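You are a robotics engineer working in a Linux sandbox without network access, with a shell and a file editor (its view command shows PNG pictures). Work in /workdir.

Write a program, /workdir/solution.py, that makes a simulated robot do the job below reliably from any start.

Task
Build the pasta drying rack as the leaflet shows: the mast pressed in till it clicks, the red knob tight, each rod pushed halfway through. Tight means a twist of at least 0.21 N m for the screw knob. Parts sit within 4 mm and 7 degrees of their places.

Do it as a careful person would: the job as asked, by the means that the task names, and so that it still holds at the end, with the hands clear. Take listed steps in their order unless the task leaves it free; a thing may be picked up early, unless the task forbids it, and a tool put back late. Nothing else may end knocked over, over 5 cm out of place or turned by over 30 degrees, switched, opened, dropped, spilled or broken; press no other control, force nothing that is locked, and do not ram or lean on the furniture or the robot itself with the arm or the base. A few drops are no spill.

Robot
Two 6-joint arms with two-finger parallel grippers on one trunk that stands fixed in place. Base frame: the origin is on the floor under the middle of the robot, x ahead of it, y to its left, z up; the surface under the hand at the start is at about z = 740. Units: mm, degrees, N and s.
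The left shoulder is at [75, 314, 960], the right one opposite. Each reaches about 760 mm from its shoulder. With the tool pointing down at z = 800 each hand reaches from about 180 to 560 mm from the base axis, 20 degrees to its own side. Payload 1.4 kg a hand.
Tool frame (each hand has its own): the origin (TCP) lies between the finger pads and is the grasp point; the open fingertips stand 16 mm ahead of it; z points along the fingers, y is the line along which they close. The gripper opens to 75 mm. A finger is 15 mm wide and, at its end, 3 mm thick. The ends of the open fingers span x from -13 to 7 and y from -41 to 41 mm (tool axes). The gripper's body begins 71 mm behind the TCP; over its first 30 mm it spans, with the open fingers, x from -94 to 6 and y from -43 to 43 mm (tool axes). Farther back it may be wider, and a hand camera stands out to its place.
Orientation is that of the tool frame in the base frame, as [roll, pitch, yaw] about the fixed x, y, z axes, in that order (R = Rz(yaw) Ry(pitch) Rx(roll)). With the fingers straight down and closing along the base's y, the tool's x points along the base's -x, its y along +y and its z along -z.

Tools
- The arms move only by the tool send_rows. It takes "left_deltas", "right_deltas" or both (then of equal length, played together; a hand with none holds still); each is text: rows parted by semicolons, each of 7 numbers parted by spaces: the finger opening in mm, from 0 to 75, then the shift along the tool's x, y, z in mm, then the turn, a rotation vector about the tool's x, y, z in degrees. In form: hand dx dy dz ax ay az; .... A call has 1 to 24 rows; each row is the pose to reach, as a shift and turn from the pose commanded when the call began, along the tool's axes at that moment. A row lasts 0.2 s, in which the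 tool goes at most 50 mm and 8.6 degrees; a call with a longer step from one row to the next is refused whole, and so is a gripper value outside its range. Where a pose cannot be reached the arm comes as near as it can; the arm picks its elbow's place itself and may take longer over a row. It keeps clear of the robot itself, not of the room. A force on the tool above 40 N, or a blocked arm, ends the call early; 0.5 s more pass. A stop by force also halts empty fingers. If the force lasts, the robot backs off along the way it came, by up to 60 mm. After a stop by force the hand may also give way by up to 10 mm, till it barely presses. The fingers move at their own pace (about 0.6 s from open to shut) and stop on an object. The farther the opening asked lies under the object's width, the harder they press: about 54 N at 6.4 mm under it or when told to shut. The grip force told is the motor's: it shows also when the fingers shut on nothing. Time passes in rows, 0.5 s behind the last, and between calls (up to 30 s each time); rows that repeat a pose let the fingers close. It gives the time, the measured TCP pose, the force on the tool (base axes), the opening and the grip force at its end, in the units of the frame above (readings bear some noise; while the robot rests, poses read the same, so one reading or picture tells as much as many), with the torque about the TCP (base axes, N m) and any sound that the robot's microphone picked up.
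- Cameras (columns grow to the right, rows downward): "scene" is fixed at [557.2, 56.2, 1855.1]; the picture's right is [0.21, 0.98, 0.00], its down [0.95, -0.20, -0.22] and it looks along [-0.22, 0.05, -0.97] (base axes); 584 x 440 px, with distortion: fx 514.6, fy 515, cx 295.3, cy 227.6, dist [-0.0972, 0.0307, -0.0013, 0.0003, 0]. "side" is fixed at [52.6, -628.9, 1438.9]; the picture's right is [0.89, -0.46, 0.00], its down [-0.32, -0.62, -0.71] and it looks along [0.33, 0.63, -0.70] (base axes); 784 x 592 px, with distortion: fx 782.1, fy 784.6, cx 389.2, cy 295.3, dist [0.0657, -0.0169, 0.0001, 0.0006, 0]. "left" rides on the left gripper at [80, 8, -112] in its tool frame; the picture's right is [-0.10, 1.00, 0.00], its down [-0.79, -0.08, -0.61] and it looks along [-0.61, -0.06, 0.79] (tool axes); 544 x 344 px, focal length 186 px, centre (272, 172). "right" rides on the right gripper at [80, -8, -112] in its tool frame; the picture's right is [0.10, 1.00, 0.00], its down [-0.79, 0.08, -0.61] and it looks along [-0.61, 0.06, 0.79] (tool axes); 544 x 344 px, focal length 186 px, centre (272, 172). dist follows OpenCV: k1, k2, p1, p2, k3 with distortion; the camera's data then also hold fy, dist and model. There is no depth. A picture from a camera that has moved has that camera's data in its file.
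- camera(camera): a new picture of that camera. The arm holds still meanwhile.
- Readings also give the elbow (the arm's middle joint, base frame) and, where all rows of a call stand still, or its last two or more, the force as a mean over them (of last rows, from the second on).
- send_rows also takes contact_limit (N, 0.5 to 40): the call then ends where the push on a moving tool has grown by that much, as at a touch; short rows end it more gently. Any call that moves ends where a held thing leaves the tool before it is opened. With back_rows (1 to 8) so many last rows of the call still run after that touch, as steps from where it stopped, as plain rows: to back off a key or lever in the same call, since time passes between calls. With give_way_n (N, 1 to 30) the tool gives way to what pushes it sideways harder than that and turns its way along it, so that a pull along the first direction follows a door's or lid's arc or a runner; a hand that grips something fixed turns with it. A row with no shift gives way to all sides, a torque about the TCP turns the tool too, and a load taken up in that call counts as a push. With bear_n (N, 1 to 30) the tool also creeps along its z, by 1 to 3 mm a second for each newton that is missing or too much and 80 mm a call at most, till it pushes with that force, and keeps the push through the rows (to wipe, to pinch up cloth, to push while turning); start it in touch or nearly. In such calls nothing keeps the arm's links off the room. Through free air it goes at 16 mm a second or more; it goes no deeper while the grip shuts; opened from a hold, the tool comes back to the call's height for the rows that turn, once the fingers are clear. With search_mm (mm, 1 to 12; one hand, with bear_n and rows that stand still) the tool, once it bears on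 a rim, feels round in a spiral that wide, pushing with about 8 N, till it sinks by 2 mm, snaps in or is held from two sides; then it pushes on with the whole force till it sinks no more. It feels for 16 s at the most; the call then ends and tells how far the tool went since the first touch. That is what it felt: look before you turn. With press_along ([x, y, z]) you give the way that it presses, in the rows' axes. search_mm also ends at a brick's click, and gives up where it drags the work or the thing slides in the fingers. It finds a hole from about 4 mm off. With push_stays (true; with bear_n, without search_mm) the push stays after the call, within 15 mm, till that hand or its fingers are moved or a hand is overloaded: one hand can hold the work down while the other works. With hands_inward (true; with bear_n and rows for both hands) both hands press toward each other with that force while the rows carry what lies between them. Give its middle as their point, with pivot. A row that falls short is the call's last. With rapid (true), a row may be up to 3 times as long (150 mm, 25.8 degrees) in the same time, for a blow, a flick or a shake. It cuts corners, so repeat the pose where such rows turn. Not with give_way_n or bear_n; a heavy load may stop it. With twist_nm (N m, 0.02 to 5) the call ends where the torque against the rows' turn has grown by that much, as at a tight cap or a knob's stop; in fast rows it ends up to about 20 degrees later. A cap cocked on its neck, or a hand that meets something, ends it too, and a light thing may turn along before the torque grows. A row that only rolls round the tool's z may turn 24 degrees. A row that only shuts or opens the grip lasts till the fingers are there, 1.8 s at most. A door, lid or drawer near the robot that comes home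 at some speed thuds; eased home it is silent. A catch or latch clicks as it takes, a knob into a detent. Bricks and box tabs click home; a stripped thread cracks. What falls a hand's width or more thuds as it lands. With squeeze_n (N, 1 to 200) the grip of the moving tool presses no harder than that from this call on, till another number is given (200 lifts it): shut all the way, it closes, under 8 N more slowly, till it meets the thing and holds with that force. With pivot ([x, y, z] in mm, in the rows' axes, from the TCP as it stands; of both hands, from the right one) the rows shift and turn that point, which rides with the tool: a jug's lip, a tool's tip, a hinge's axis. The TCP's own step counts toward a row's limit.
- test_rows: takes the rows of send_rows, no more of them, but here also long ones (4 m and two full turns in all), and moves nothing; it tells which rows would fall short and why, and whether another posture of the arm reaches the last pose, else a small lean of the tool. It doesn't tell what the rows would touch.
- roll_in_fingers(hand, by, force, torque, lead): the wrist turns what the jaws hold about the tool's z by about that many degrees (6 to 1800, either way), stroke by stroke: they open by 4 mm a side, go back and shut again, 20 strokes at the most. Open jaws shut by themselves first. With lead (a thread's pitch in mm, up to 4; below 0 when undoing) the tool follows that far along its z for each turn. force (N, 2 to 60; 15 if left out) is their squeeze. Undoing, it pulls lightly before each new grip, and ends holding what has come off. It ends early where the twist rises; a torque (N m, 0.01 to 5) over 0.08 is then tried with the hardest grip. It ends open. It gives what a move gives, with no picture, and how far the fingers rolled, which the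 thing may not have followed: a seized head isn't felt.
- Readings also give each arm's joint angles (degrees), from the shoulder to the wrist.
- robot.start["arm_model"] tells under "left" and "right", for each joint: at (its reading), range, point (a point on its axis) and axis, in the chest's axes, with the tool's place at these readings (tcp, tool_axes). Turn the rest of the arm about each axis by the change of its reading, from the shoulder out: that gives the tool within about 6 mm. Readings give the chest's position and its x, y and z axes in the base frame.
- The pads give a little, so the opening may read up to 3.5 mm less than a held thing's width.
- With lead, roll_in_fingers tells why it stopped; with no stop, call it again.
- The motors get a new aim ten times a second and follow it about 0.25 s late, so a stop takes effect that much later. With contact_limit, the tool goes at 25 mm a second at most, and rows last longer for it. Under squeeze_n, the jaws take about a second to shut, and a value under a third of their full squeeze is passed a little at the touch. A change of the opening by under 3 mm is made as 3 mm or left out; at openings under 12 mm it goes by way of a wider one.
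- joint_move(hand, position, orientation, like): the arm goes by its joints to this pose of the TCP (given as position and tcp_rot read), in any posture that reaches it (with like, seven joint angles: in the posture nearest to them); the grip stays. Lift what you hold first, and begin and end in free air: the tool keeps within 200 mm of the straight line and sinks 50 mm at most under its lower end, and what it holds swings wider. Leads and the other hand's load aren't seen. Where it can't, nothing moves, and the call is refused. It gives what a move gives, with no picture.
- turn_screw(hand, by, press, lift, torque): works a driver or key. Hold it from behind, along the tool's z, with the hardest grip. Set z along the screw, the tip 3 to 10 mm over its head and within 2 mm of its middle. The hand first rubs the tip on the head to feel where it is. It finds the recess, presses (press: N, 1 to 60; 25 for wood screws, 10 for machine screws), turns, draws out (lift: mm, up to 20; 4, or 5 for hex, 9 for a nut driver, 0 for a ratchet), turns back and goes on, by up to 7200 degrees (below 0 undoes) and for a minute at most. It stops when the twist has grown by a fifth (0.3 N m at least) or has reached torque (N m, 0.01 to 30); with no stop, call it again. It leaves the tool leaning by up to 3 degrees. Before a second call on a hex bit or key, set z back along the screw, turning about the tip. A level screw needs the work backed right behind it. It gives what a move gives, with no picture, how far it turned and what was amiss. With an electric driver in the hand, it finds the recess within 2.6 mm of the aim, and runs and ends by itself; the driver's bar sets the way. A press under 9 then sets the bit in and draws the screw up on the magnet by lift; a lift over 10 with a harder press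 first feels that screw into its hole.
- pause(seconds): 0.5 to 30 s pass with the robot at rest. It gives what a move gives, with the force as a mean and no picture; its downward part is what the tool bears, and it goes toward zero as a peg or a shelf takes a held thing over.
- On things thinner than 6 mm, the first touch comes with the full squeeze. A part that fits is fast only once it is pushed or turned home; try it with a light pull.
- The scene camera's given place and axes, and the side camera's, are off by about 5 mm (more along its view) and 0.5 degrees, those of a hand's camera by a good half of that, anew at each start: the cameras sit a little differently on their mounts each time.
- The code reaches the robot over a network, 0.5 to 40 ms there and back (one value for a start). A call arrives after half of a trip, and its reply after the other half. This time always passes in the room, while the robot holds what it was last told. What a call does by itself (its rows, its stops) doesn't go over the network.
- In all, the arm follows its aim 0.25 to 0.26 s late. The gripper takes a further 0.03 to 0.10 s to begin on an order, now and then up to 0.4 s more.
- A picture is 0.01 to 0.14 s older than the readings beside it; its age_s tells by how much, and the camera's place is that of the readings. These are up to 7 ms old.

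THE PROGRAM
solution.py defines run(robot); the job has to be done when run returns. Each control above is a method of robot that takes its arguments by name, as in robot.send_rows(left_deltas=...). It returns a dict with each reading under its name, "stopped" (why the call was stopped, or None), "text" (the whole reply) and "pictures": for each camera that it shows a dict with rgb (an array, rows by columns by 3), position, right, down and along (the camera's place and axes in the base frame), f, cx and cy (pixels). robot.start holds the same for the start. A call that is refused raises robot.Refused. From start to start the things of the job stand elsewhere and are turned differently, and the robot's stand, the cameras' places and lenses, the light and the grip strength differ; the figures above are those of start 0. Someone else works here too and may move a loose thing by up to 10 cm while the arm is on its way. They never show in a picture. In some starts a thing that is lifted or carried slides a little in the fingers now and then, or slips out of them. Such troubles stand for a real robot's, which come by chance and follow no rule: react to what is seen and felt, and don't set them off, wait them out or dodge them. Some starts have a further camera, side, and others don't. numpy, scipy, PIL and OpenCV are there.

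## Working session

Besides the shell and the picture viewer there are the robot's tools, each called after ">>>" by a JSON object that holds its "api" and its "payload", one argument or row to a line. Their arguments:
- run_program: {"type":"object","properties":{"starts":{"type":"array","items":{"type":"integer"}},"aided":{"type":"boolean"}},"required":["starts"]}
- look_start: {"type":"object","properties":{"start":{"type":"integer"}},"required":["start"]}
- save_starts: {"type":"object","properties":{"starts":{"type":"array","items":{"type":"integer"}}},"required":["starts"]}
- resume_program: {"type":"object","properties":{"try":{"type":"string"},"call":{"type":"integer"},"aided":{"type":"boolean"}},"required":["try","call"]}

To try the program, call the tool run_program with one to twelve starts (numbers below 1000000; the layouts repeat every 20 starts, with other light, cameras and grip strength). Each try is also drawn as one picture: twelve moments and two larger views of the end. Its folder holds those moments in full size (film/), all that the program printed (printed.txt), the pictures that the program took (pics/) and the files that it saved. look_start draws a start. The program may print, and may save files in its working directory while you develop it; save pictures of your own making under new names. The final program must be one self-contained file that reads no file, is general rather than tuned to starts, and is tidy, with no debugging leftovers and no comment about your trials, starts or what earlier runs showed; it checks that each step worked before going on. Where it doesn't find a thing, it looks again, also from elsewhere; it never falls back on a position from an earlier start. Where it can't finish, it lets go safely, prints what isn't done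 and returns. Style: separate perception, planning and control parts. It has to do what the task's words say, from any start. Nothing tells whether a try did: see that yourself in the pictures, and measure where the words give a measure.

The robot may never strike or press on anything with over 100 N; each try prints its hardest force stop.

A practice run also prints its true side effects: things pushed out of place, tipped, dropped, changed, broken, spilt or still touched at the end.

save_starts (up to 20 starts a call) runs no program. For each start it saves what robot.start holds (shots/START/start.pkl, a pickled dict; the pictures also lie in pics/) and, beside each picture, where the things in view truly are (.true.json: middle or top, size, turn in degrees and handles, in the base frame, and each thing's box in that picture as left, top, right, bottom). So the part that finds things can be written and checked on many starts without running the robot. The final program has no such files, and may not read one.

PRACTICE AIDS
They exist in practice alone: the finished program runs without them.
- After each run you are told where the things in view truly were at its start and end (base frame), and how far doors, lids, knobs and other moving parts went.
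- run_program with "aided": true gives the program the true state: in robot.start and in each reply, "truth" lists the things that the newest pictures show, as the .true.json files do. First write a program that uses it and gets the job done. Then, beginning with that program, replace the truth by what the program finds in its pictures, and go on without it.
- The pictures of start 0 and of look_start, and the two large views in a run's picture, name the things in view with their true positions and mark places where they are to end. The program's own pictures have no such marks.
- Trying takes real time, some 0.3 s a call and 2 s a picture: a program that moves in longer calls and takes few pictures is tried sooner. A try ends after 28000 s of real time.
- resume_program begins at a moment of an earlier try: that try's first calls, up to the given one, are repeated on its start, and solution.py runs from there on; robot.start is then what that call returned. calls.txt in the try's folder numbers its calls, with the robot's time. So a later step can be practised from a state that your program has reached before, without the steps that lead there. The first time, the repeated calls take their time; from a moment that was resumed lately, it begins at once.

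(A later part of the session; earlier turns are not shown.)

View /workdir/tmp/m_scene_0.png

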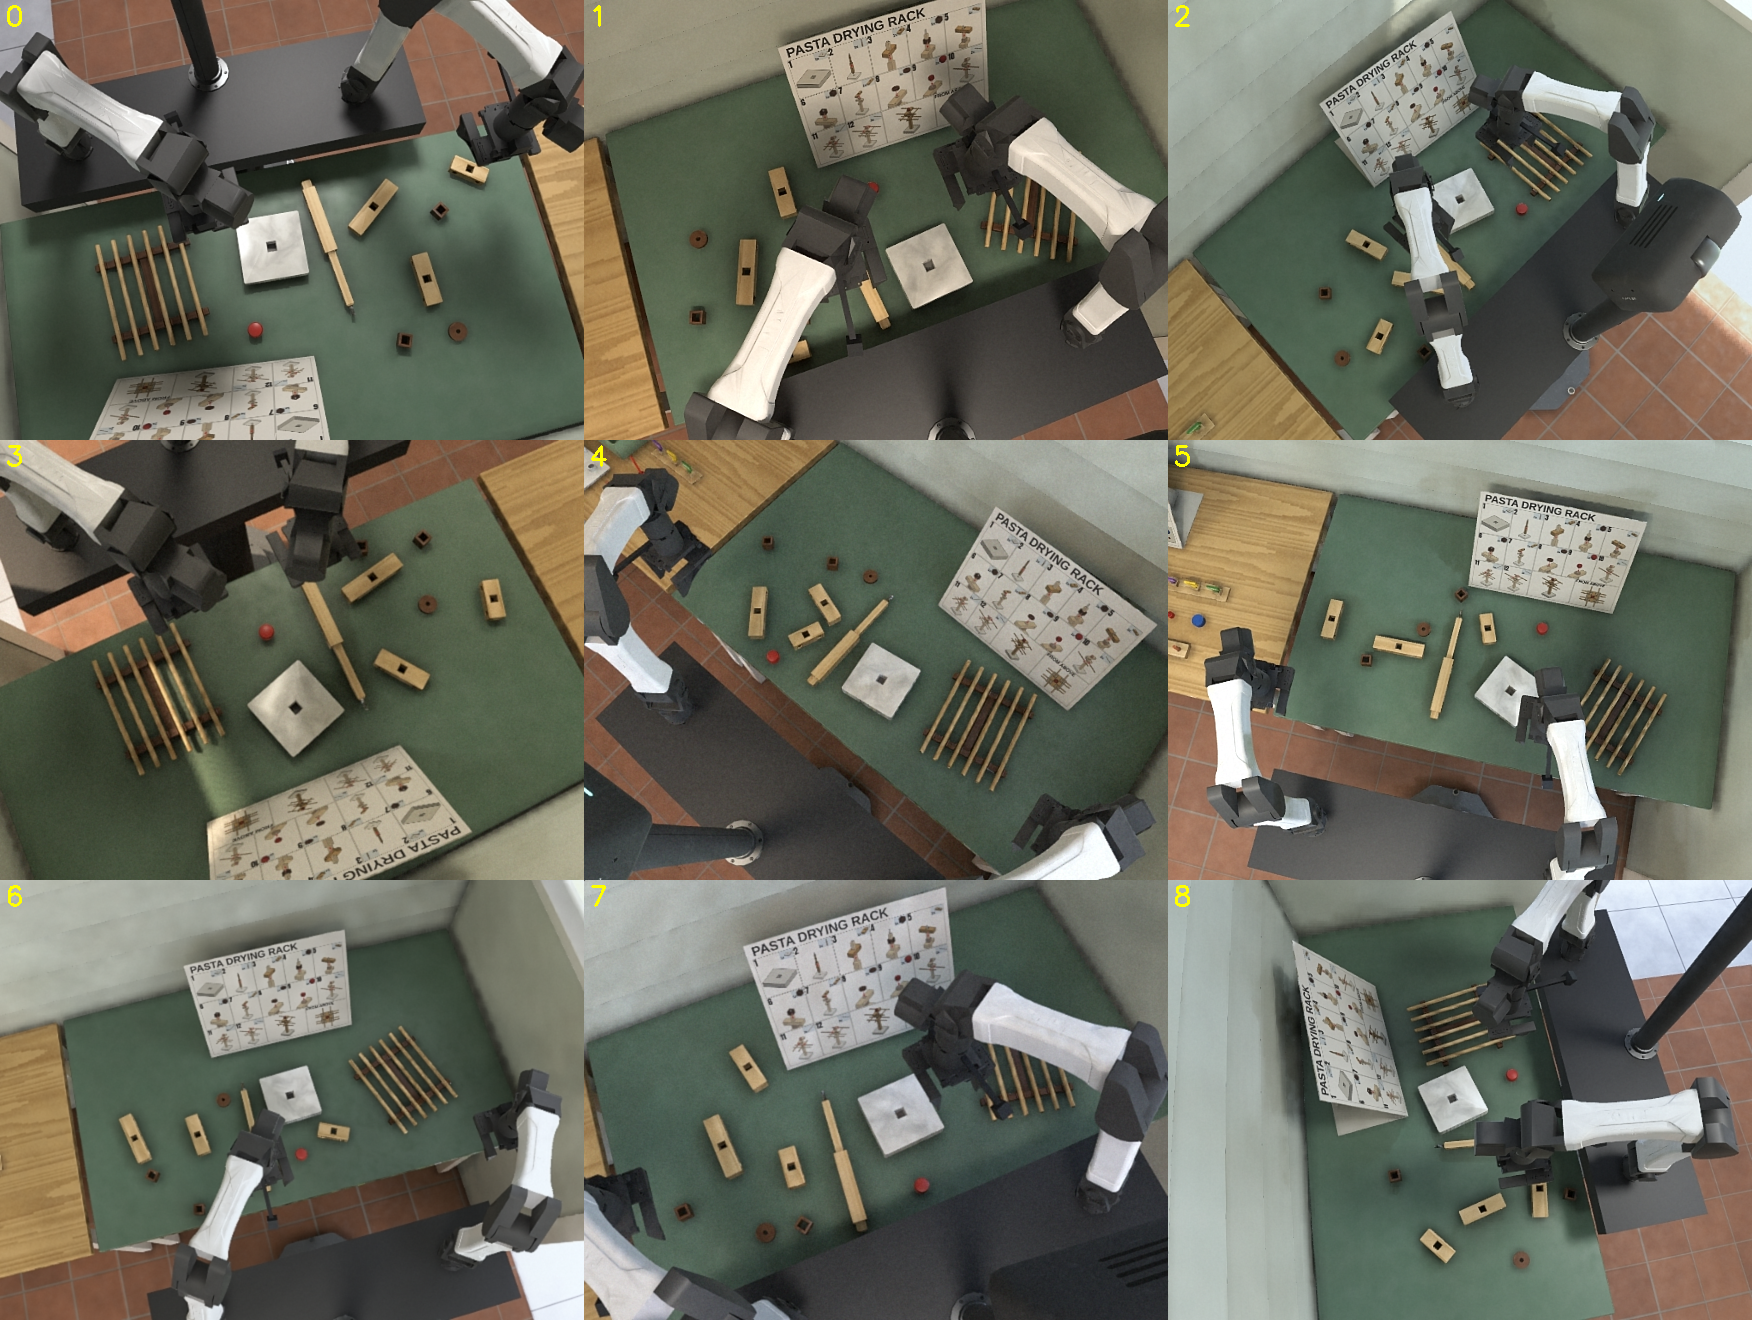

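View /workdir/tmp/m_scene_1.png

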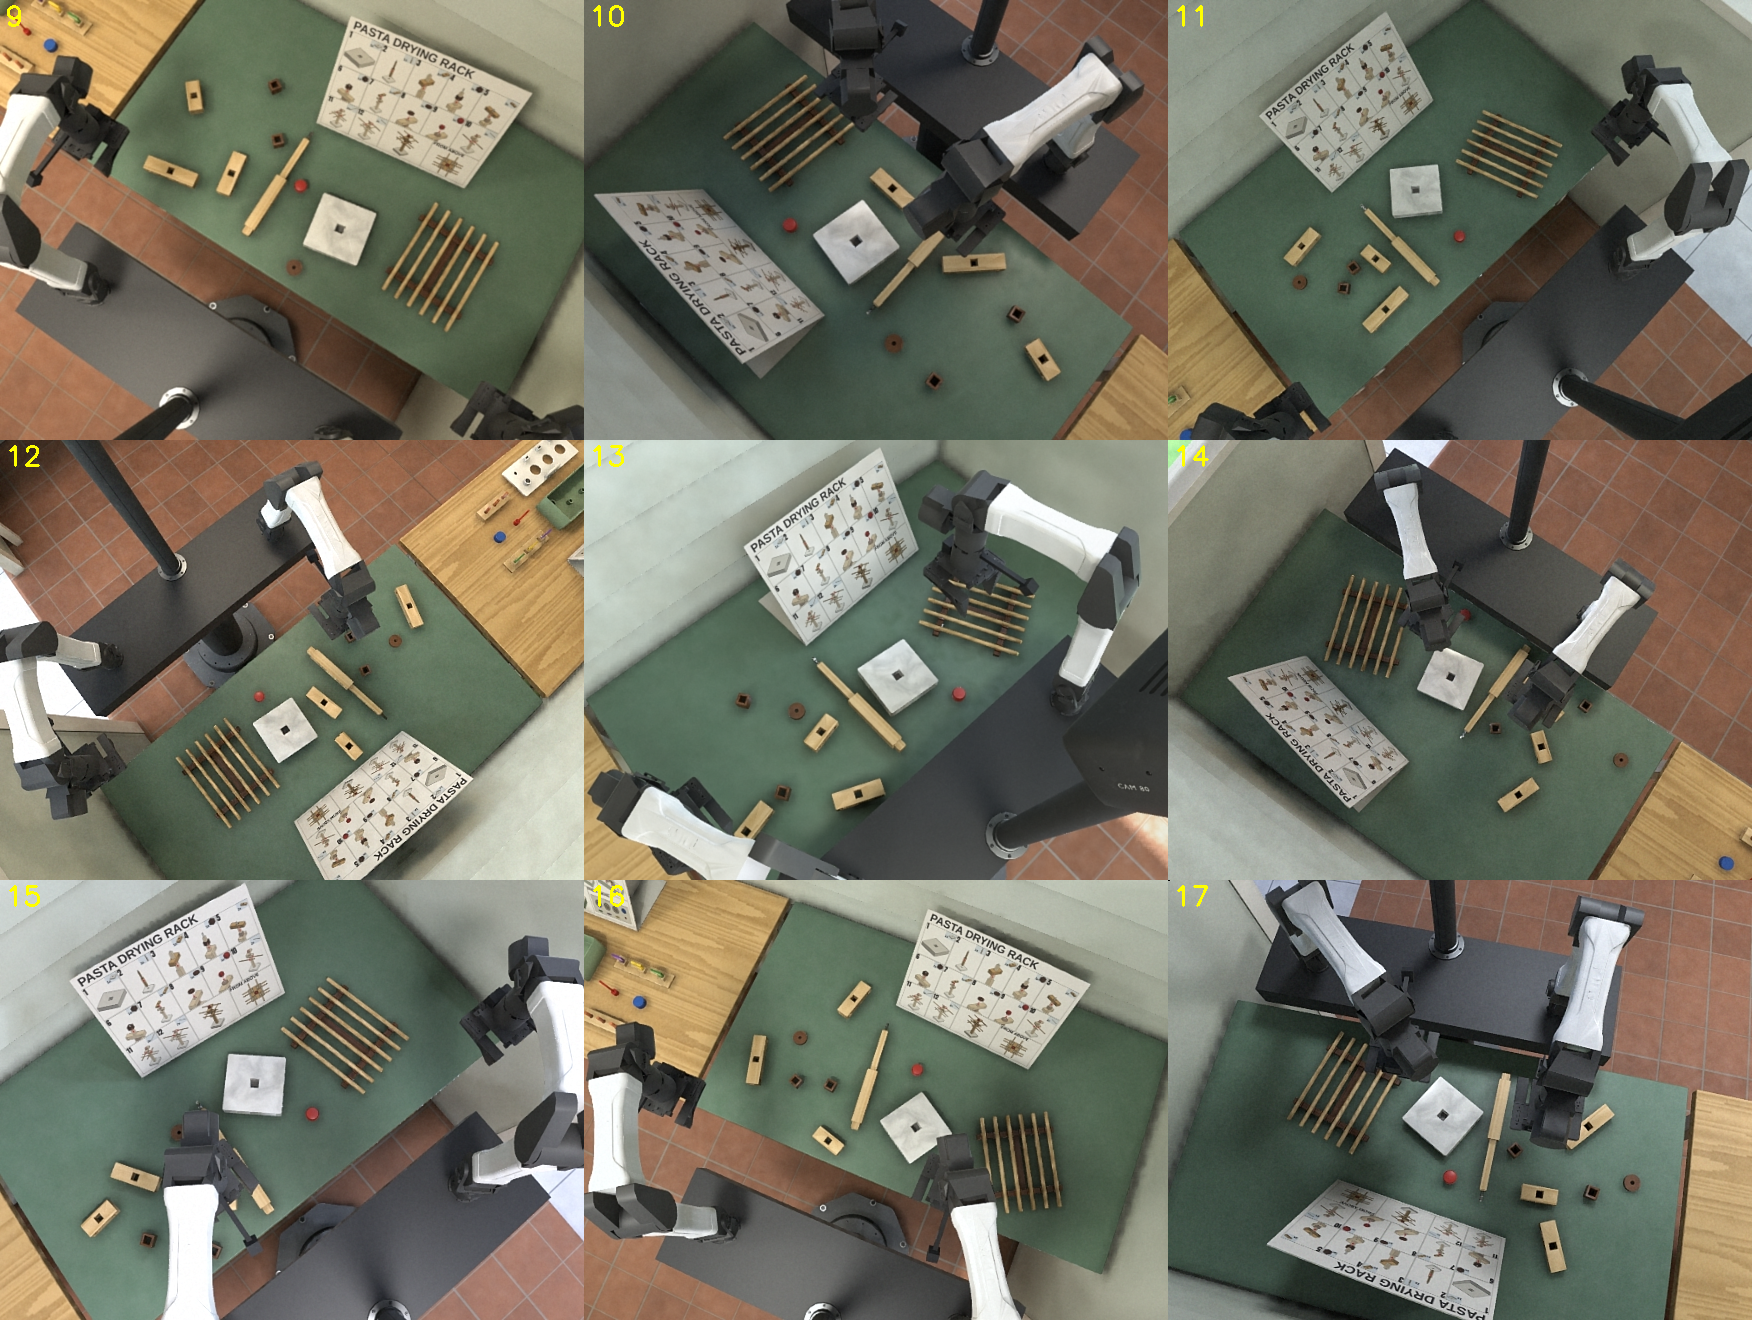

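View /workdir/tmp/m_side_0.png

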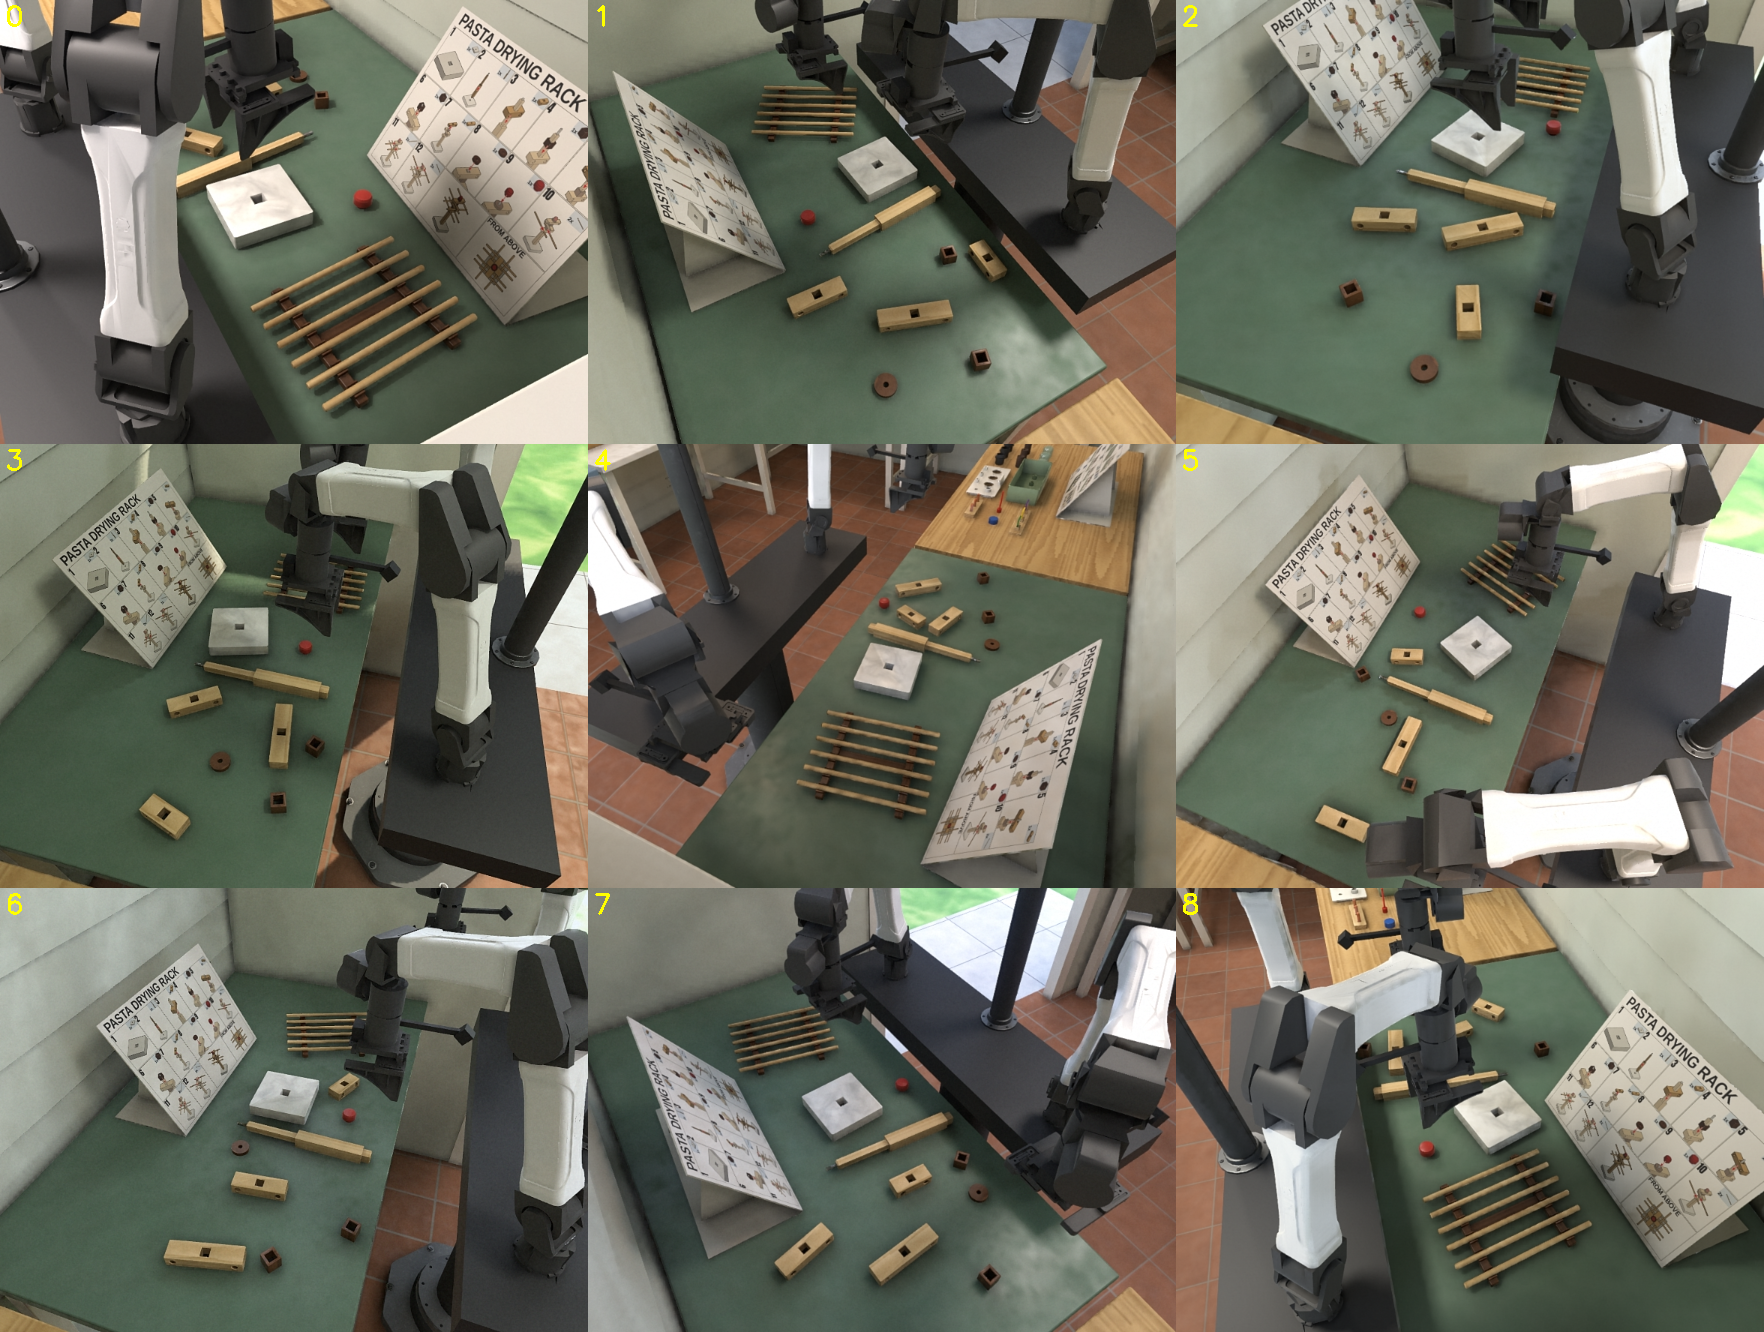

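```bash
cd /workdir; cat > tmp/leaf.py <<'E'
import cv2,numpy as np,pickle
ims=[]
for s in (0,3,5,8):
    d=pickle.load(open(f'shots/{s}/start.pkl','rb'))
    im=d['pictures']['side']['rgb'][:,:,::-1]
    print(im.shape)
im=pickle.load(open(f'shots/0/start.pkl','rb'))['pictures']['side']['rgb'][:,:,::-1]
src=np.float32([[617,9],[850,175],[675,432],[490,206]])
H=cv2.getPerspectiveTransform(src,np.float32([[0,0],[1400,0],[1400,1000],[0,1000]]))
cv2.imwrite('tmp/leaf0.png',cv2.warpPerspective(im,H,(1400,1000),flags=cv2.INTER_CUBIC))
E
python3 tmp/leaf.py
```

```text
(592, 784, 3)
(592, 784, 3)
(592, 784, 3)
(592, 784, 3)
```

View /workdir/tmp/leaf0.png

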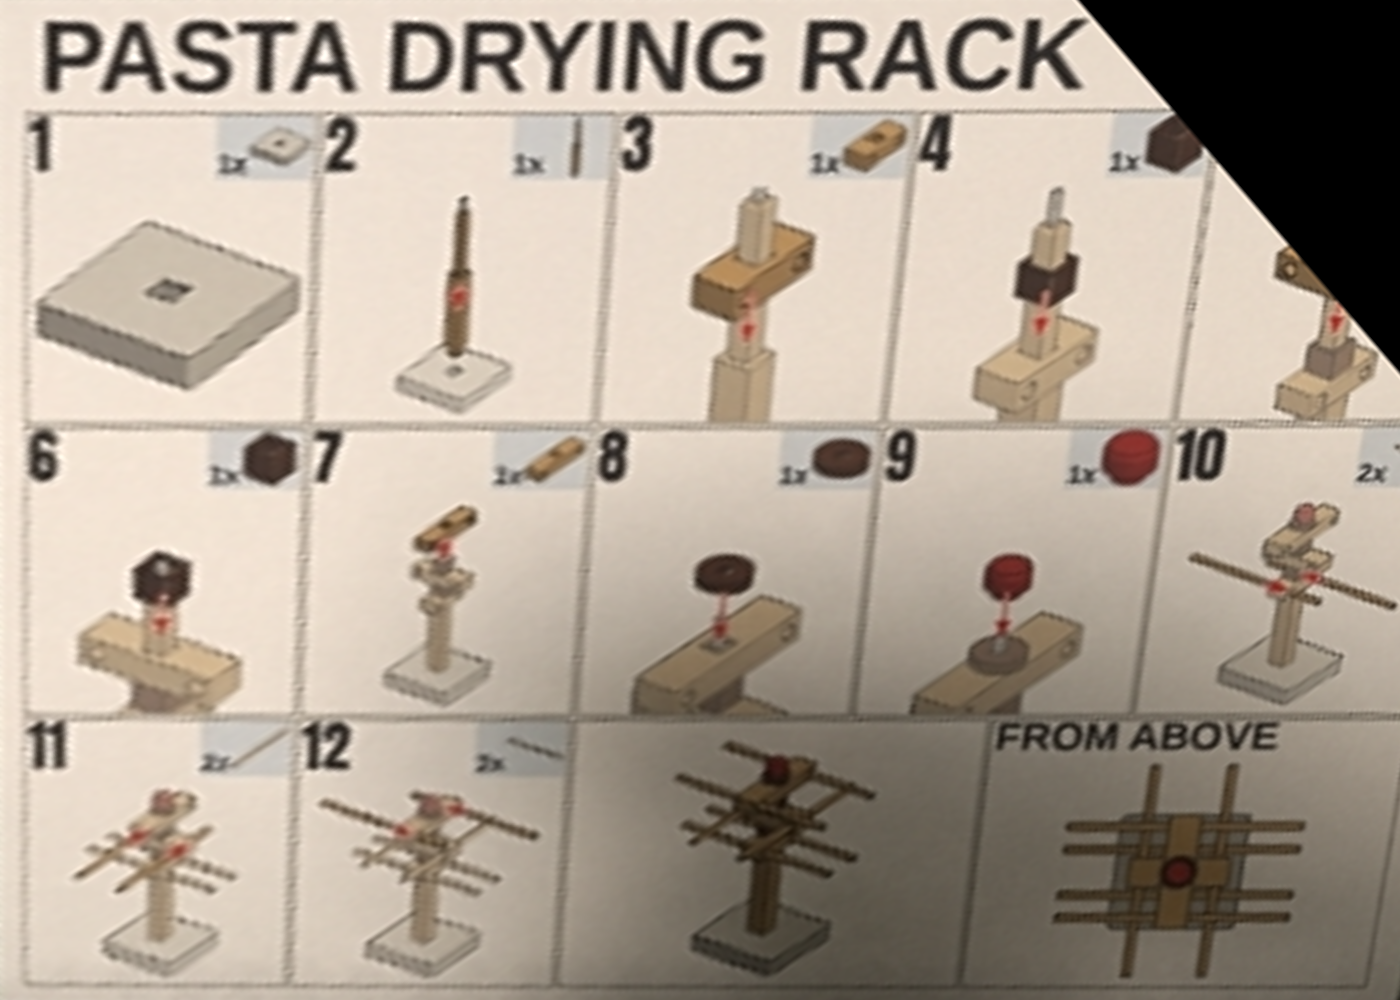

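>>> {"api": "look_start", "payload": {
  "start": 4
}}

```text
t: 0.0
left_position: [244.3, 481.6, 963.2]
left_tcp_rot: [179.9, -0.4, -179.5]
left_contact_force: [-0.1, 0.7, 0.9]
left_torque: [0.0, 0.03, 0.0]
left_grip_width: 75.1
left_grip_force: 0.0
left_joint angles: [-38.4, 4.7, 0.0, 103.6, 71.9, 90.3, -38.0]
left_elbow: [93.0, 325.9, 1223.1]
right_position: [279.8, -442.1, 964.4]
right_tcp_rot: [179.9, -0.5, 179.4]
right_contact_force: [0.0, 1.3, -0.1]
right_torque: [0.01, 0.05, -0.02]
right_grip_width: 75.1
right_grip_force: 0.0
right_joint angles: [-28.3, 6.7, 0.0, 101.2, 72.7, 90.2, -27.6]
right_elbow: [104.1, -324.0, 1222.0]
chest position: [-0.0, 0.0, 960.2]
chest axes: [[1.0, -0.0002, 0.0], [0.0002, 1.0, 0.0], [0.0, 0.0, 1.0]]
pictures: runs/002_start4/pics/000_scene.png, runs/002_start4/pics/000_right.png, runs/002_start4/pics/000_left.png, runs/002_start4/pics/000_side.png
```

View /workdir/runs/002_start4/pics/000_side.png

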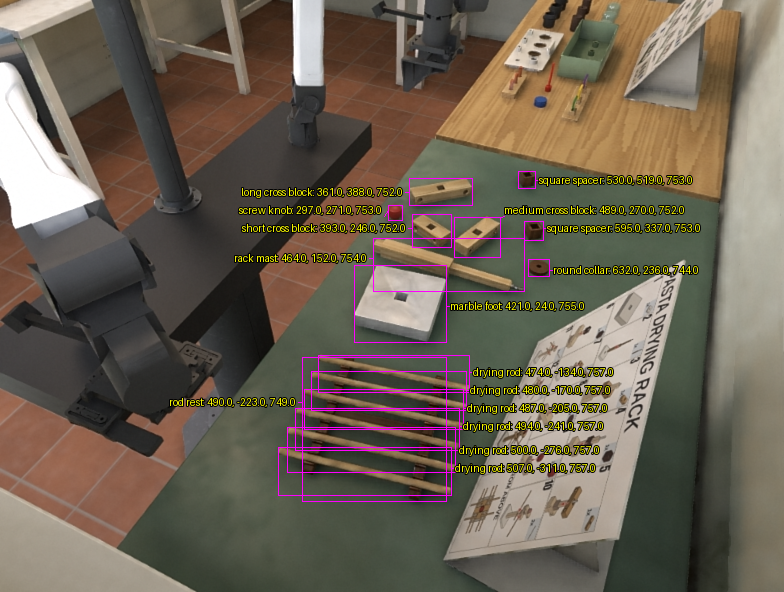

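```bash
cd /workdir; cat > tmp/leaf2.py <<'E'
import cv2,numpy as np,pickle
ref=cv2.imread('tmp/leaf0.png'); ref=cv2.resize(ref,(420,300),interpolation=cv2.INTER_AREA)
sift=cv2.SIFT_create()
def find(im):
    g=cv2.cvtColor(im,cv2.COLOR_BGR2GRAY)
    hsv=cv2.cvtColor(im,cv2.COLOR_BGR2HSV)
    return g
ims=[]
k0,d0=sift.detectAndCompute(cv2.resize(ref,None,fx=2,fy=2),None)
for s in range(20):
    d=pickle.load(open(f'shots/{s}/start.pkl','rb'))
    best=None
    for c in ('scene','side'):
        im=cv2.resize(d['pictures'][c]['rgb'][:,:,::-1].copy(),None,fx=2,fy=2,interpolation=cv2.INTER_CUBIC)
        k,dd=sift.detectAndCompute(im,None)
        m=[a for a,b in cv2.BFMatcher().knnMatch(d0,dd,k=2) if a.distance<0.8*b.distance]
        if len(m)<8: continue
        H,inl=cv2.findHomography(np.float32([k[a.trainIdx].pt for a in m]),np.float32([k0[a.queryIdx].pt for a in m]),cv2.RANSAC,6)
        if H is None: continue
        if best is None or inl.sum()>best[0]: best=(inl.sum(),cv2.warpPerspective(im,H,(900,620)))
    if best:
        o=cv2.resize(best[1],(480,330),interpolation=cv2.INTER_AREA); cv2.putText(o,f'{s} {best[0]}',(400,20),0,0.6,(0,0,255),2); ims.append(o)
while len(ims)%4: ims.append(ims[0]*0)
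cv2.imwrite('tmp/leafs.png',np.vstack([np.hstack(ims[i:i+4]) for i in range(0,len(ims),4)]))
E
python3 tmp/leaf2.py
```

```text
(no output)
```

View /workdir/tmp/leafs.png

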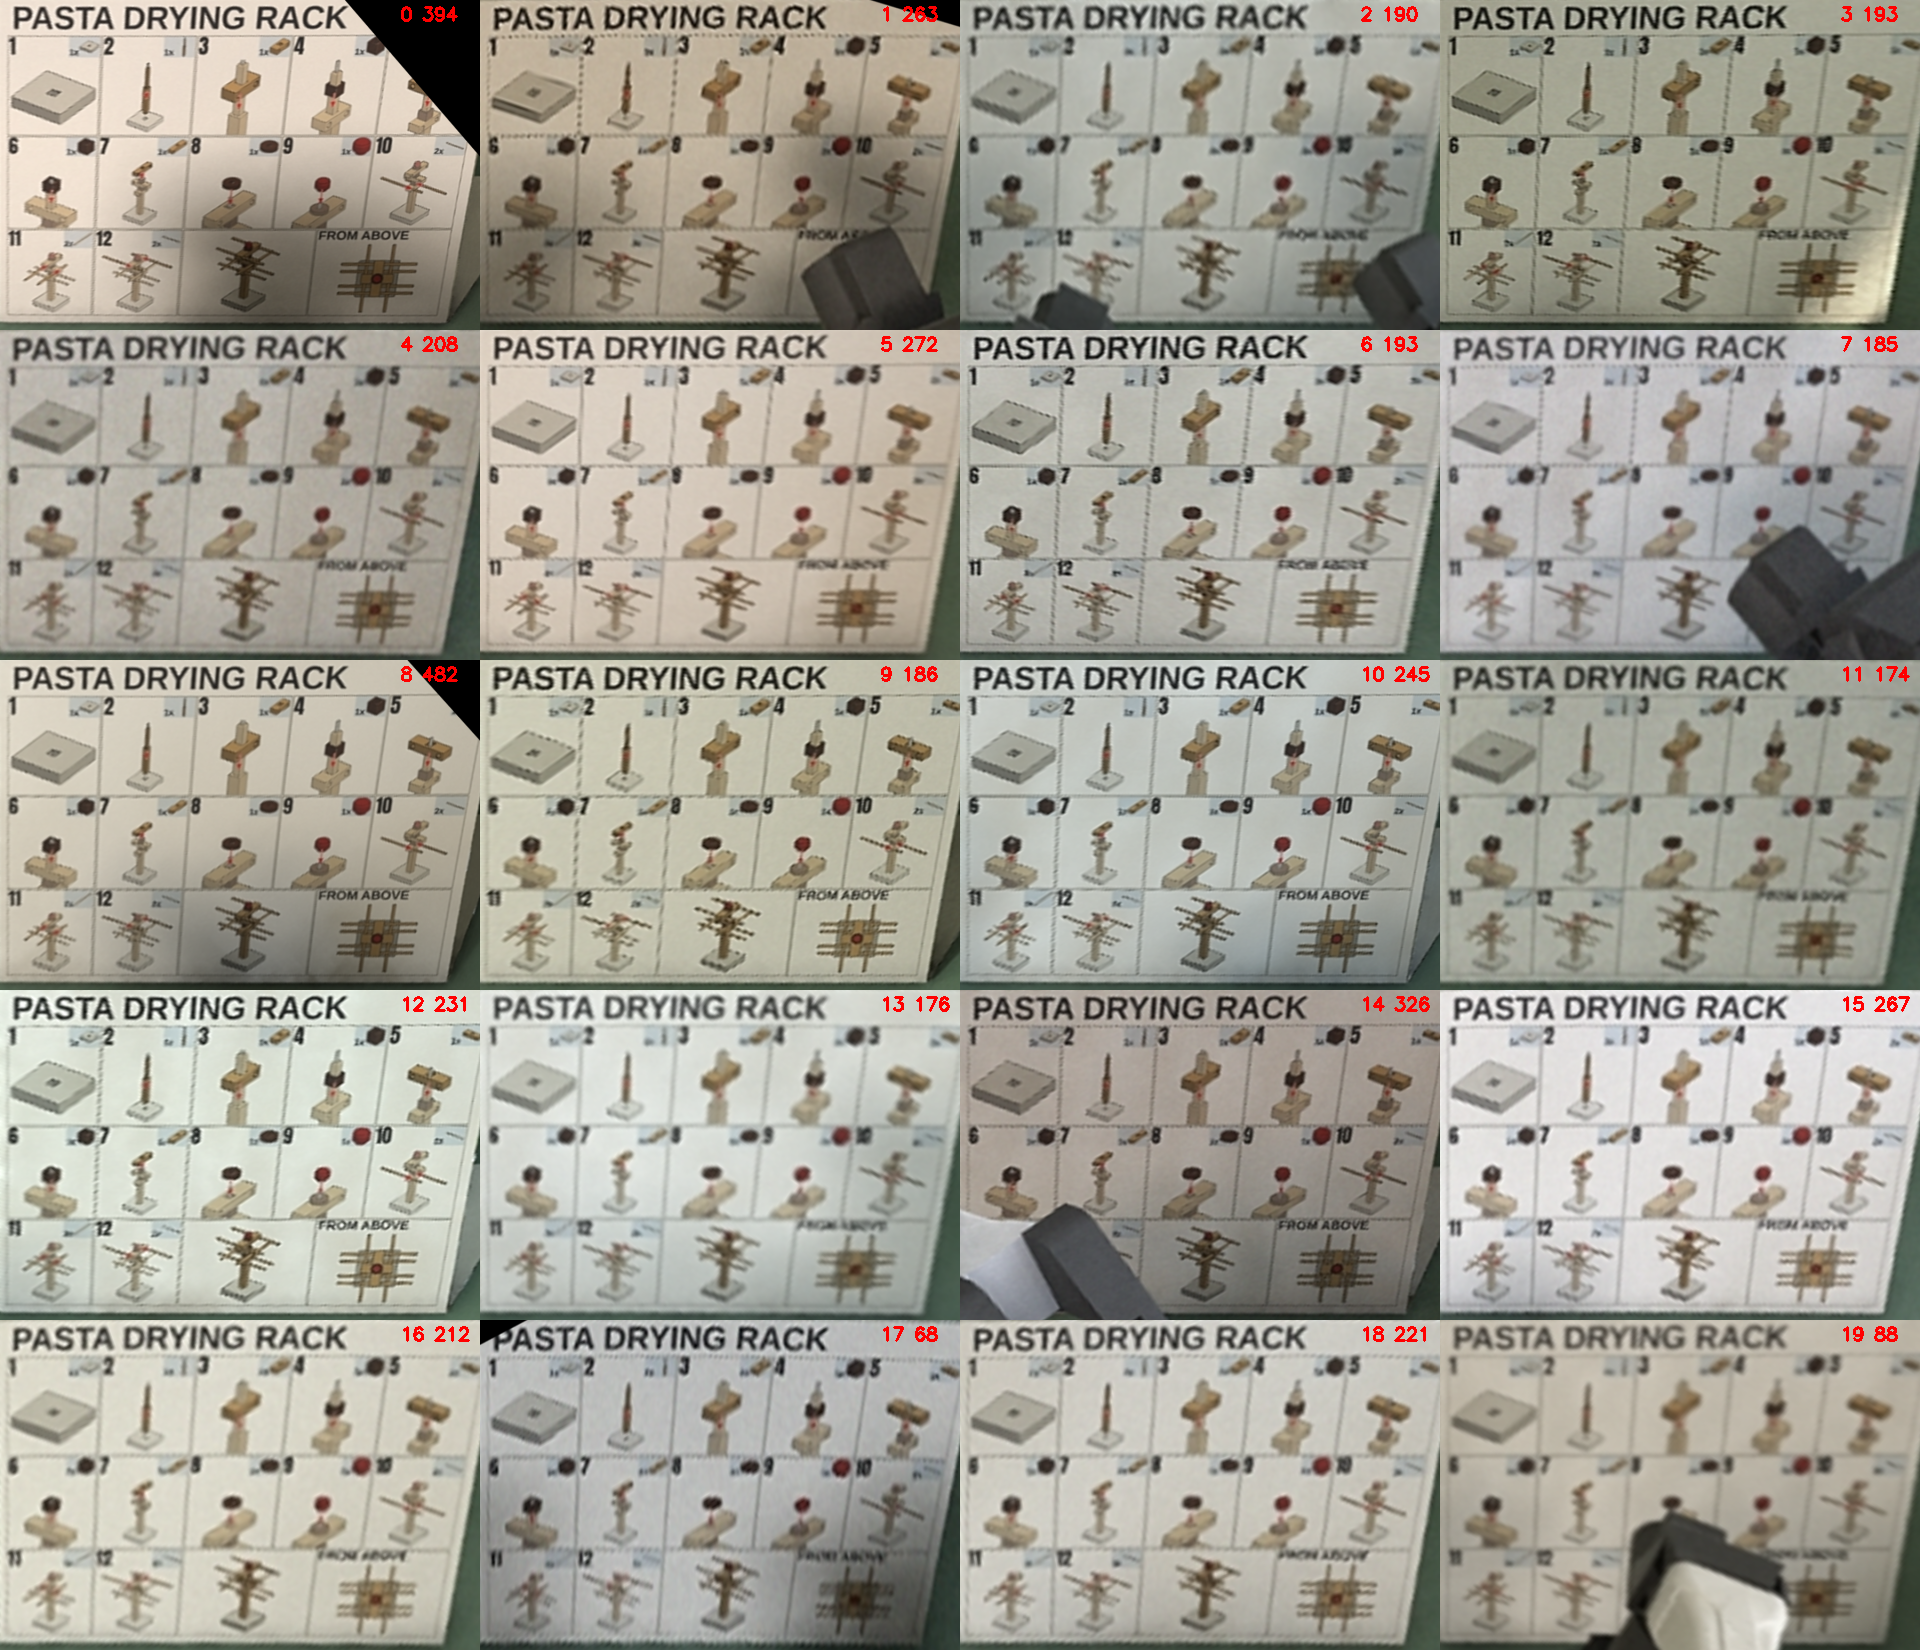

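```bash
cd /workdir; cat > tmp/kin0.py <<'E'
import numpy as np,pickle
from scipy.spatial.transform import Rotation as Ro
np.set_printoptions(precision=2,suppress=True)
def home(m):
    # undo the readings: points and axes at q=0
    pts=np.array(m['point'],float); ax=np.array(m['axis'],float); tcp=np.array(m['tcp']); A=np.array(m['tool_axes']).T
    at=np.array(m['at']); ref=np.array([0,0,0,0,0,90,0.])
    for j in range(7):
        if j==2: continue
        R=Ro.from_rotvec(ax[j]/np.linalg.norm(ax[j])*np.radians(ref[j]-at[j])).as_matrix(); p=pts[j].copy()
        pts[j+1:]=(pts[j+1:]-p)@R.T+p; ax[j+1:]=ax[j+1:]@R.T; tcp=R@(tcp-p)+p; A=R@A
    return pts,ax,tcp,A
for s in (0,1,5):
    d=pickle.load(open(f'shots/{s}/start.pkl','rb'))
    for h in ('left','right'):
        pts,ax,tcp,A=home(d['arm_model'][h]); print(s,h); print(np.hstack([pts,ax])); print(tcp,A.ravel())
E
python3 tmp/kin0.py
```

```text
0 left
[[ 60.   300.   -40.9    0.     0.    -1.  ]
 [ 79.95 299.98  -0.     0.     1.     0.  ]
 [ 79.95 299.98  -0.     0.     0.     0.  ]
 [ 80.02 299.98 264.02   0.     1.    -0.  ]
 [ 20.07 300.02 509.     0.     1.     0.  ]
 [-19.44 299.94 582.98  -1.     0.     0.  ]
 [ 20.13 299.99 618.31  -0.     0.    -1.  ]]
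[ 64.14 300.01 749.3 ] [ 1.  0.  0.  0.  1. -0. -0.  0.  1.]
0 right
[[  60.   -300.    -40.9     0.      0.      1.  ]
 [  79.94 -299.97    0.     -0.      1.      0.  ]
 [  79.94 -299.97    0.      0.      0.      0.  ]
 [  80.   -299.98  264.02   -0.      1.     -0.  ]
 [  19.96 -299.95  509.04   -0.      1.     -0.  ]
 [ -19.54 -299.97  583.13    1.      0.     -0.  ]
 [  20.   -299.99  618.34    0.      0.      1.  ]]
[  63.99 -299.97  749.41] [ 1. -0.  0.  0.  1.  0. -0. -0.  1.]
1 left
[[ 60.   300.   -40.9    0.     0.    -1.  ]
 [ 80.06 299.97  -0.     0.     1.     0.  ]
 [ 80.06 299.97  -0.     0.     0.     0.  ]
 [ 80.02 300.03 264.     0.     1.    -0.  ]
 [ 20.08 300.   508.95   0.     1.    -0.  ]
 [-19.4  300.02 582.88  -1.     0.     0.  ]
 [ 20.09 300.02 618.16  -0.     0.    -1.  ]]
[ 64.04 299.95 749.22] [ 1.  0.  0. -0.  1. -0. -0. -0.  1.]
1 right
[[  60.   -300.    -40.9     0.      0.      1.  ]
 [  80.02 -299.93    0.      0.      1.      0.  ]
 [  80.02 -299.93    0.      0.      0.      0.  ]
 [  80.02 -300.02  264.04    0.      1.     -0.  ]
 [  20.05 -300.01  509.01    0.      1.     -0.  ]
 [ -19.51 -299.96  583.01    1.     -0.     -0.  ]
 [  19.99 -299.96  618.32    0.      0.      1.  ]]
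[  64.01 -300.04  749.32] [ 1.  0.  0. -0.  1.  0. -0. -0.  1.]
5 left
[[ 60.   300.   -40.9    0.     0.    -1.  ]
 [ 80.04 299.96  -0.     0.     1.     0.  ]
 [ 80.04 299.96  -0.     0.     0.     0.  ]
 [ 79.99 300.01 263.97   0.     1.    -0.  ]
 [ 19.96 300.02 508.99   0.     1.    -0.  ]
 [-19.58 300.02 582.95  -1.     0.    -0.  ]
 [ 19.94 299.98 618.29   0.    -0.    -1.  ]]
[ 63.98 299.99 749.28] [ 1.  0. -0. -0.  1.  0.  0. -0.  1.]
5 right
[[  60.   -300.    -40.9     0.      0.      1.  ]
 [  79.99 -299.98    0.     -0.      1.      0.  ]
 [  79.99 -299.98    0.      0.      0.      0.  ]
 [  79.99 -299.95  263.96   -0.      1.     -0.  ]
 [  19.96 -299.95  509.     -0.      1.      0.  ]
 [ -19.5  -300.    582.99    1.      0.      0.  ]
 [  19.96 -300.02  618.31    0.      0.      1.  ]]
[  63.96 -300.    749.25] [ 1.  0.  0.  0.  1.  0. -0. -0.  1.]
```

```bash
cd /workdir; cat > tmp/kin.py <<'E'
import numpy as np
from scipy.spatial.transform import Rotation as Ro
def rx(a): c,s=np.cos(a),np.sin(a); return np.array([[1,0,0],[0,c,-s],[0,s,c]])
def ry(a): c,s=np.cos(a),np.sin(a); return np.array([[c,0,s],[0,1,0],[-s,0,c]])
def rz(a): c,s=np.cos(a),np.sin(a); return np.array([[c,-s,0],[s,c,0],[0,0,1]])
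D=np.radians
LIM=np.array([[-148,173],[-88,118],[2,175],[-88,88],[-88,88],[-118,118]],float)
L2=np.hypot(60,245); B2=np.arctan2(-60,245)
def ik(h,p,R):
    base=np.array([60,300 if h=='left' else -300,960.])
    W=p-R@np.array([44,0,166.3])-base
    a=np.arctan2(W[1],W[0]); M=rz(-a)@R
    b=-np.arcsin(M[1,2]); phi=np.arctan2(M[0,2],M[2,2])
    if phi<-1.0: phi+=2*np.pi
    N=rx(-b)@ry(-phi)@M; c=np.arctan2(N[1,0],N[0,0])
    r=np.hypot(W[0],W[1])-20-74*np.sin(phi); z=W[2]-74*np.cos(phi)
    ce=(r*r+z*z-264**2-L2**2)/(2*264*L2)
    if abs(ce)>1: return None
    e=np.arccos(ce); q1=np.arctan2(r,z)-np.arctan2(L2*np.sin(e),264+L2*np.cos(e)); q3=e-B2
    return np.degrees([a,q1,q3,phi-q1-q3,b,c])
def margin(q):
    if q is None: return -99
    m=np.minimum(q-LIM[:,0],LIM[:,1]-q); m[2]=min(m[2],q[2]-14)
    return m.min()
def tool(az,tilt,roll=0): return rz(D(az))@ry(D(180-tilt))@rz(D(roll))
if __name__=='__main__':
    np.set_printoptions(precision=1,suppress=True,linewidth=200)
    print(ik('left',np.array([226.5,500,964.1]),Ro.from_euler('xyz',[-179.6,-.9,-179.4],degrees=True).as_matrix()))
    print(ik('right',np.array([268.2,-46.7,990.1]),Ro.from_euler('xyz',[-179.9,.3,-179.1],degrees=True).as_matrix()))
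    for z in (750,800,930,980,1030,1050,1070,1090,1120):
        print('z',z,end=': ')
        for t in (0,10,20,25,30,35,40,45,60,75,90):
            rs=[r for r in range(60,800,5) if margin(ik('left',np.array([60+r,300,z]),tool(0,t)))>2]
            print(f't{t}',(rs[0],rs[-1]) if rs else '-',end=' ')
        print()
E
python3 tmp/kin.py
```

```text
[ 43.4   5.  103.1  72.8  -0.3  42.8]
[45.3 19.  80.  80.9  0.3 44.4]
z 750: t0 (65, 490) t10 (110, 530) t20 (150, 575) t25 (175, 595) t30 (195, 615) t35 (215, 635) t40 (235, 655) t45 (255, 670) t60 (335, 715) t75 (475, 745) t90 (595, 745) 
z 800: t0 (60, 485) t10 (60, 525) t20 (110, 570) t25 (140, 590) t30 (165, 610) t35 (195, 630) t40 (220, 650) t45 (245, 670) t60 (300, 720) t75 (430, 750) t90 (575, 760) 
z 930: t0 (60, 425) t10 (60, 485) t20 (60, 530) t25 (60, 550) t30 (60, 575) t35 (60, 600) t40 (75, 620) t45 (100, 645) t60 (170, 705) t75 (300, 750) t90 (410, 775) 
z 980: t0 (80, 370) t10 (65, 445) t20 (60, 505) t25 (60, 525) t30 (60, 550) t35 (60, 575) t40 (75, 600) t45 (90, 625) t60 (140, 690) t75 (210, 740) t90 (330, 770) 
z 1030: t0 - t10 (125, 385) t20 (95, 465) t25 (85, 495) t30 (75, 520) t35 (65, 545) t40 (75, 570) t45 (90, 595) t60 (125, 665) t75 (180, 725) t90 (235, 760) 
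z 1050: t0 - t10 (170, 340) t20 (115, 445) t25 (100, 475) t30 (90, 505) t35 (75, 530) t40 (75, 555) t45 (90, 585) t60 (125, 655) t75 (160, 715) t90 (225, 755) 
z 1070: t0 - t10 - t20 (145, 415) t25 (120, 455) t30 (105, 490) t35 (90, 515) t40 (75, 540) t45 (90, 570) t60 (125, 645) t75 (150, 710) t90 (210, 750) 
z 1090: t0 - t10 - t20 (185, 375) t25 (150, 430) t30 (125, 465) t35 (105, 495) t40 (90, 525) t45 (90, 550) t60 (125, 630) t75 (150, 700) t90 (200, 745) 
z 1120: t0 - t10 - t20 - t25 (215, 365) t30 (165, 425) t35 (135, 465) t40 (115, 495) t45 (95, 525) t60 (125, 610) t75 (150, 680) t90 (170, 730) 
```

```bash
cd /workdir; cat > tmp/explib.py <<'E'
import numpy as np, pickle, time, os
from scipy.spatial.transform import Rotation as Ro
def rx(a): c,s=np.cos(a),np.sin(a); return np.array([[1,0,0],[0,c,-s],[0,s,c]])
def ry(a): c,s=np.cos(a),np.sin(a); return np.array([[c,0,s],[0,1,0],[-s,0,c]])
def rz(a): c,s=np.cos(a),np.sin(a); return np.array([[c,-s,0],[s,c,0],[0,0,1]])
D=np.radians
def tool(az,tilt,roll=0): return rz(D(az))@ry(D(180-tilt))@rz(D(roll))
np.set_printoptions(precision=2,suppress=True,linewidth=200)
class X:
    def __init__(s,robot):
        s.r=robot; s.st=dict(robot.start); s.grip={'left':75,'right':75}; s.log=[]
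    def pose(s,h): return np.array(s.st[h+'_position']),Ro.from_euler('xyz',s.st[h+'_tcp_rot'],degrees=True).as_matrix()
    def call(s,name,**k):
        t=time.time(); o=getattr(s.r,name)(**k); s.st.update(o); s.log.append((name,k,o)); s.dt=time.time()-t; return o
    def rows(s,h,rows,**k):
        return s.call('send_rows',**{h+'_deltas':';'.join(' '.join('%.2f'%v for v in r) for r in rows)},**k)
    def move(s,h,p,R,g=None,step=35,ang=7,**k):
        if g is not None: s.grip[h]=g
        while True:
            p0,R0=s.pose(h); d=R0.T@(np.array(p)-p0); w=np.degrees(Ro.from_matrix(R0.T@R).as_rotvec())
            n=max(1,int(np.ceil(max(np.linalg.norm(d)/step,np.linalg.norm(w)/ang))))
            o=s.rows(h,[[s.grip[h],*(d*i/n),*(w*i/n)] for i in range(1,min(n,24)+1)],**k)
            if n<=24 or o['stopped']: break
        p0,R0=s.pose(h)
        print(h,'t',o['t'],'err',p0-p,np.degrees(Ro.from_matrix(R0@R.T).as_rotvec()),'F',o[h+'_contact_force'],o[h+'_torque'],o['stopped'],'%.2fs'%s.dt)
        return o
    def cam(s,c):
        o=s.call('camera',camera=c); return o['pictures'][c]
    def save(s): pickle.dump((s.r.start,s.log),open('log.pkl','wb'))
E
cat > tmp/e1.py <<'E'
def run(robot):
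    x=X(robot); print(os.getcwd(), os.cpu_count(), robot.start.keys())
    o=x.move('right',[250,-400,1000],tool(0,0)); print(o['text']); print(o.keys(), list(o.get('pictures',{})))
    x.cam('scene'); print(x.dt)
    for p,R in (([257,535,830],tool(36,0)),([300,480,800],tool(0,0)),([336,441,800],tool(0,20)),([330,330,820],tool(39,20)),([330,330,820],tool(10,0)),
              ([478,370,810],tool(0,10)),([590,400,800],tool(0,25)),([590,300,800],tool(0,25)),([480,190,810],tool(-10,15)),([400,180,810],tool(0,0)),([250,170,810],tool(0,0)),([340,60,820],tool(-30,0)),([505,0,820],tool(-35,25))):
        x.move('left',[*p[:2],p[2]],R); x.move('left',p,R); x.cam('left'); print('pic',x.dt)
    x.cam('scene'); x.cam('side')
    x.move('left',[400,200,1000],tool(-20,45)); x.cam('left');x.cam('scene'); x.cam('side')
    x.move('left',[400,200,1000],tool(-20,90),g=0); x.cam('left');x.cam('scene'); x.cam('side')
    for p,R in (([330,-230,830],tool(0,0)),([480,-230,830],tool(0,10)),([330,-230,830],tool(60,20))):
        x.move('right',p,R); x.cam('right')
    x.save()
E
cat tmp/explib.py tmp/e1.py > solution.py
```

```text
(no output)
```

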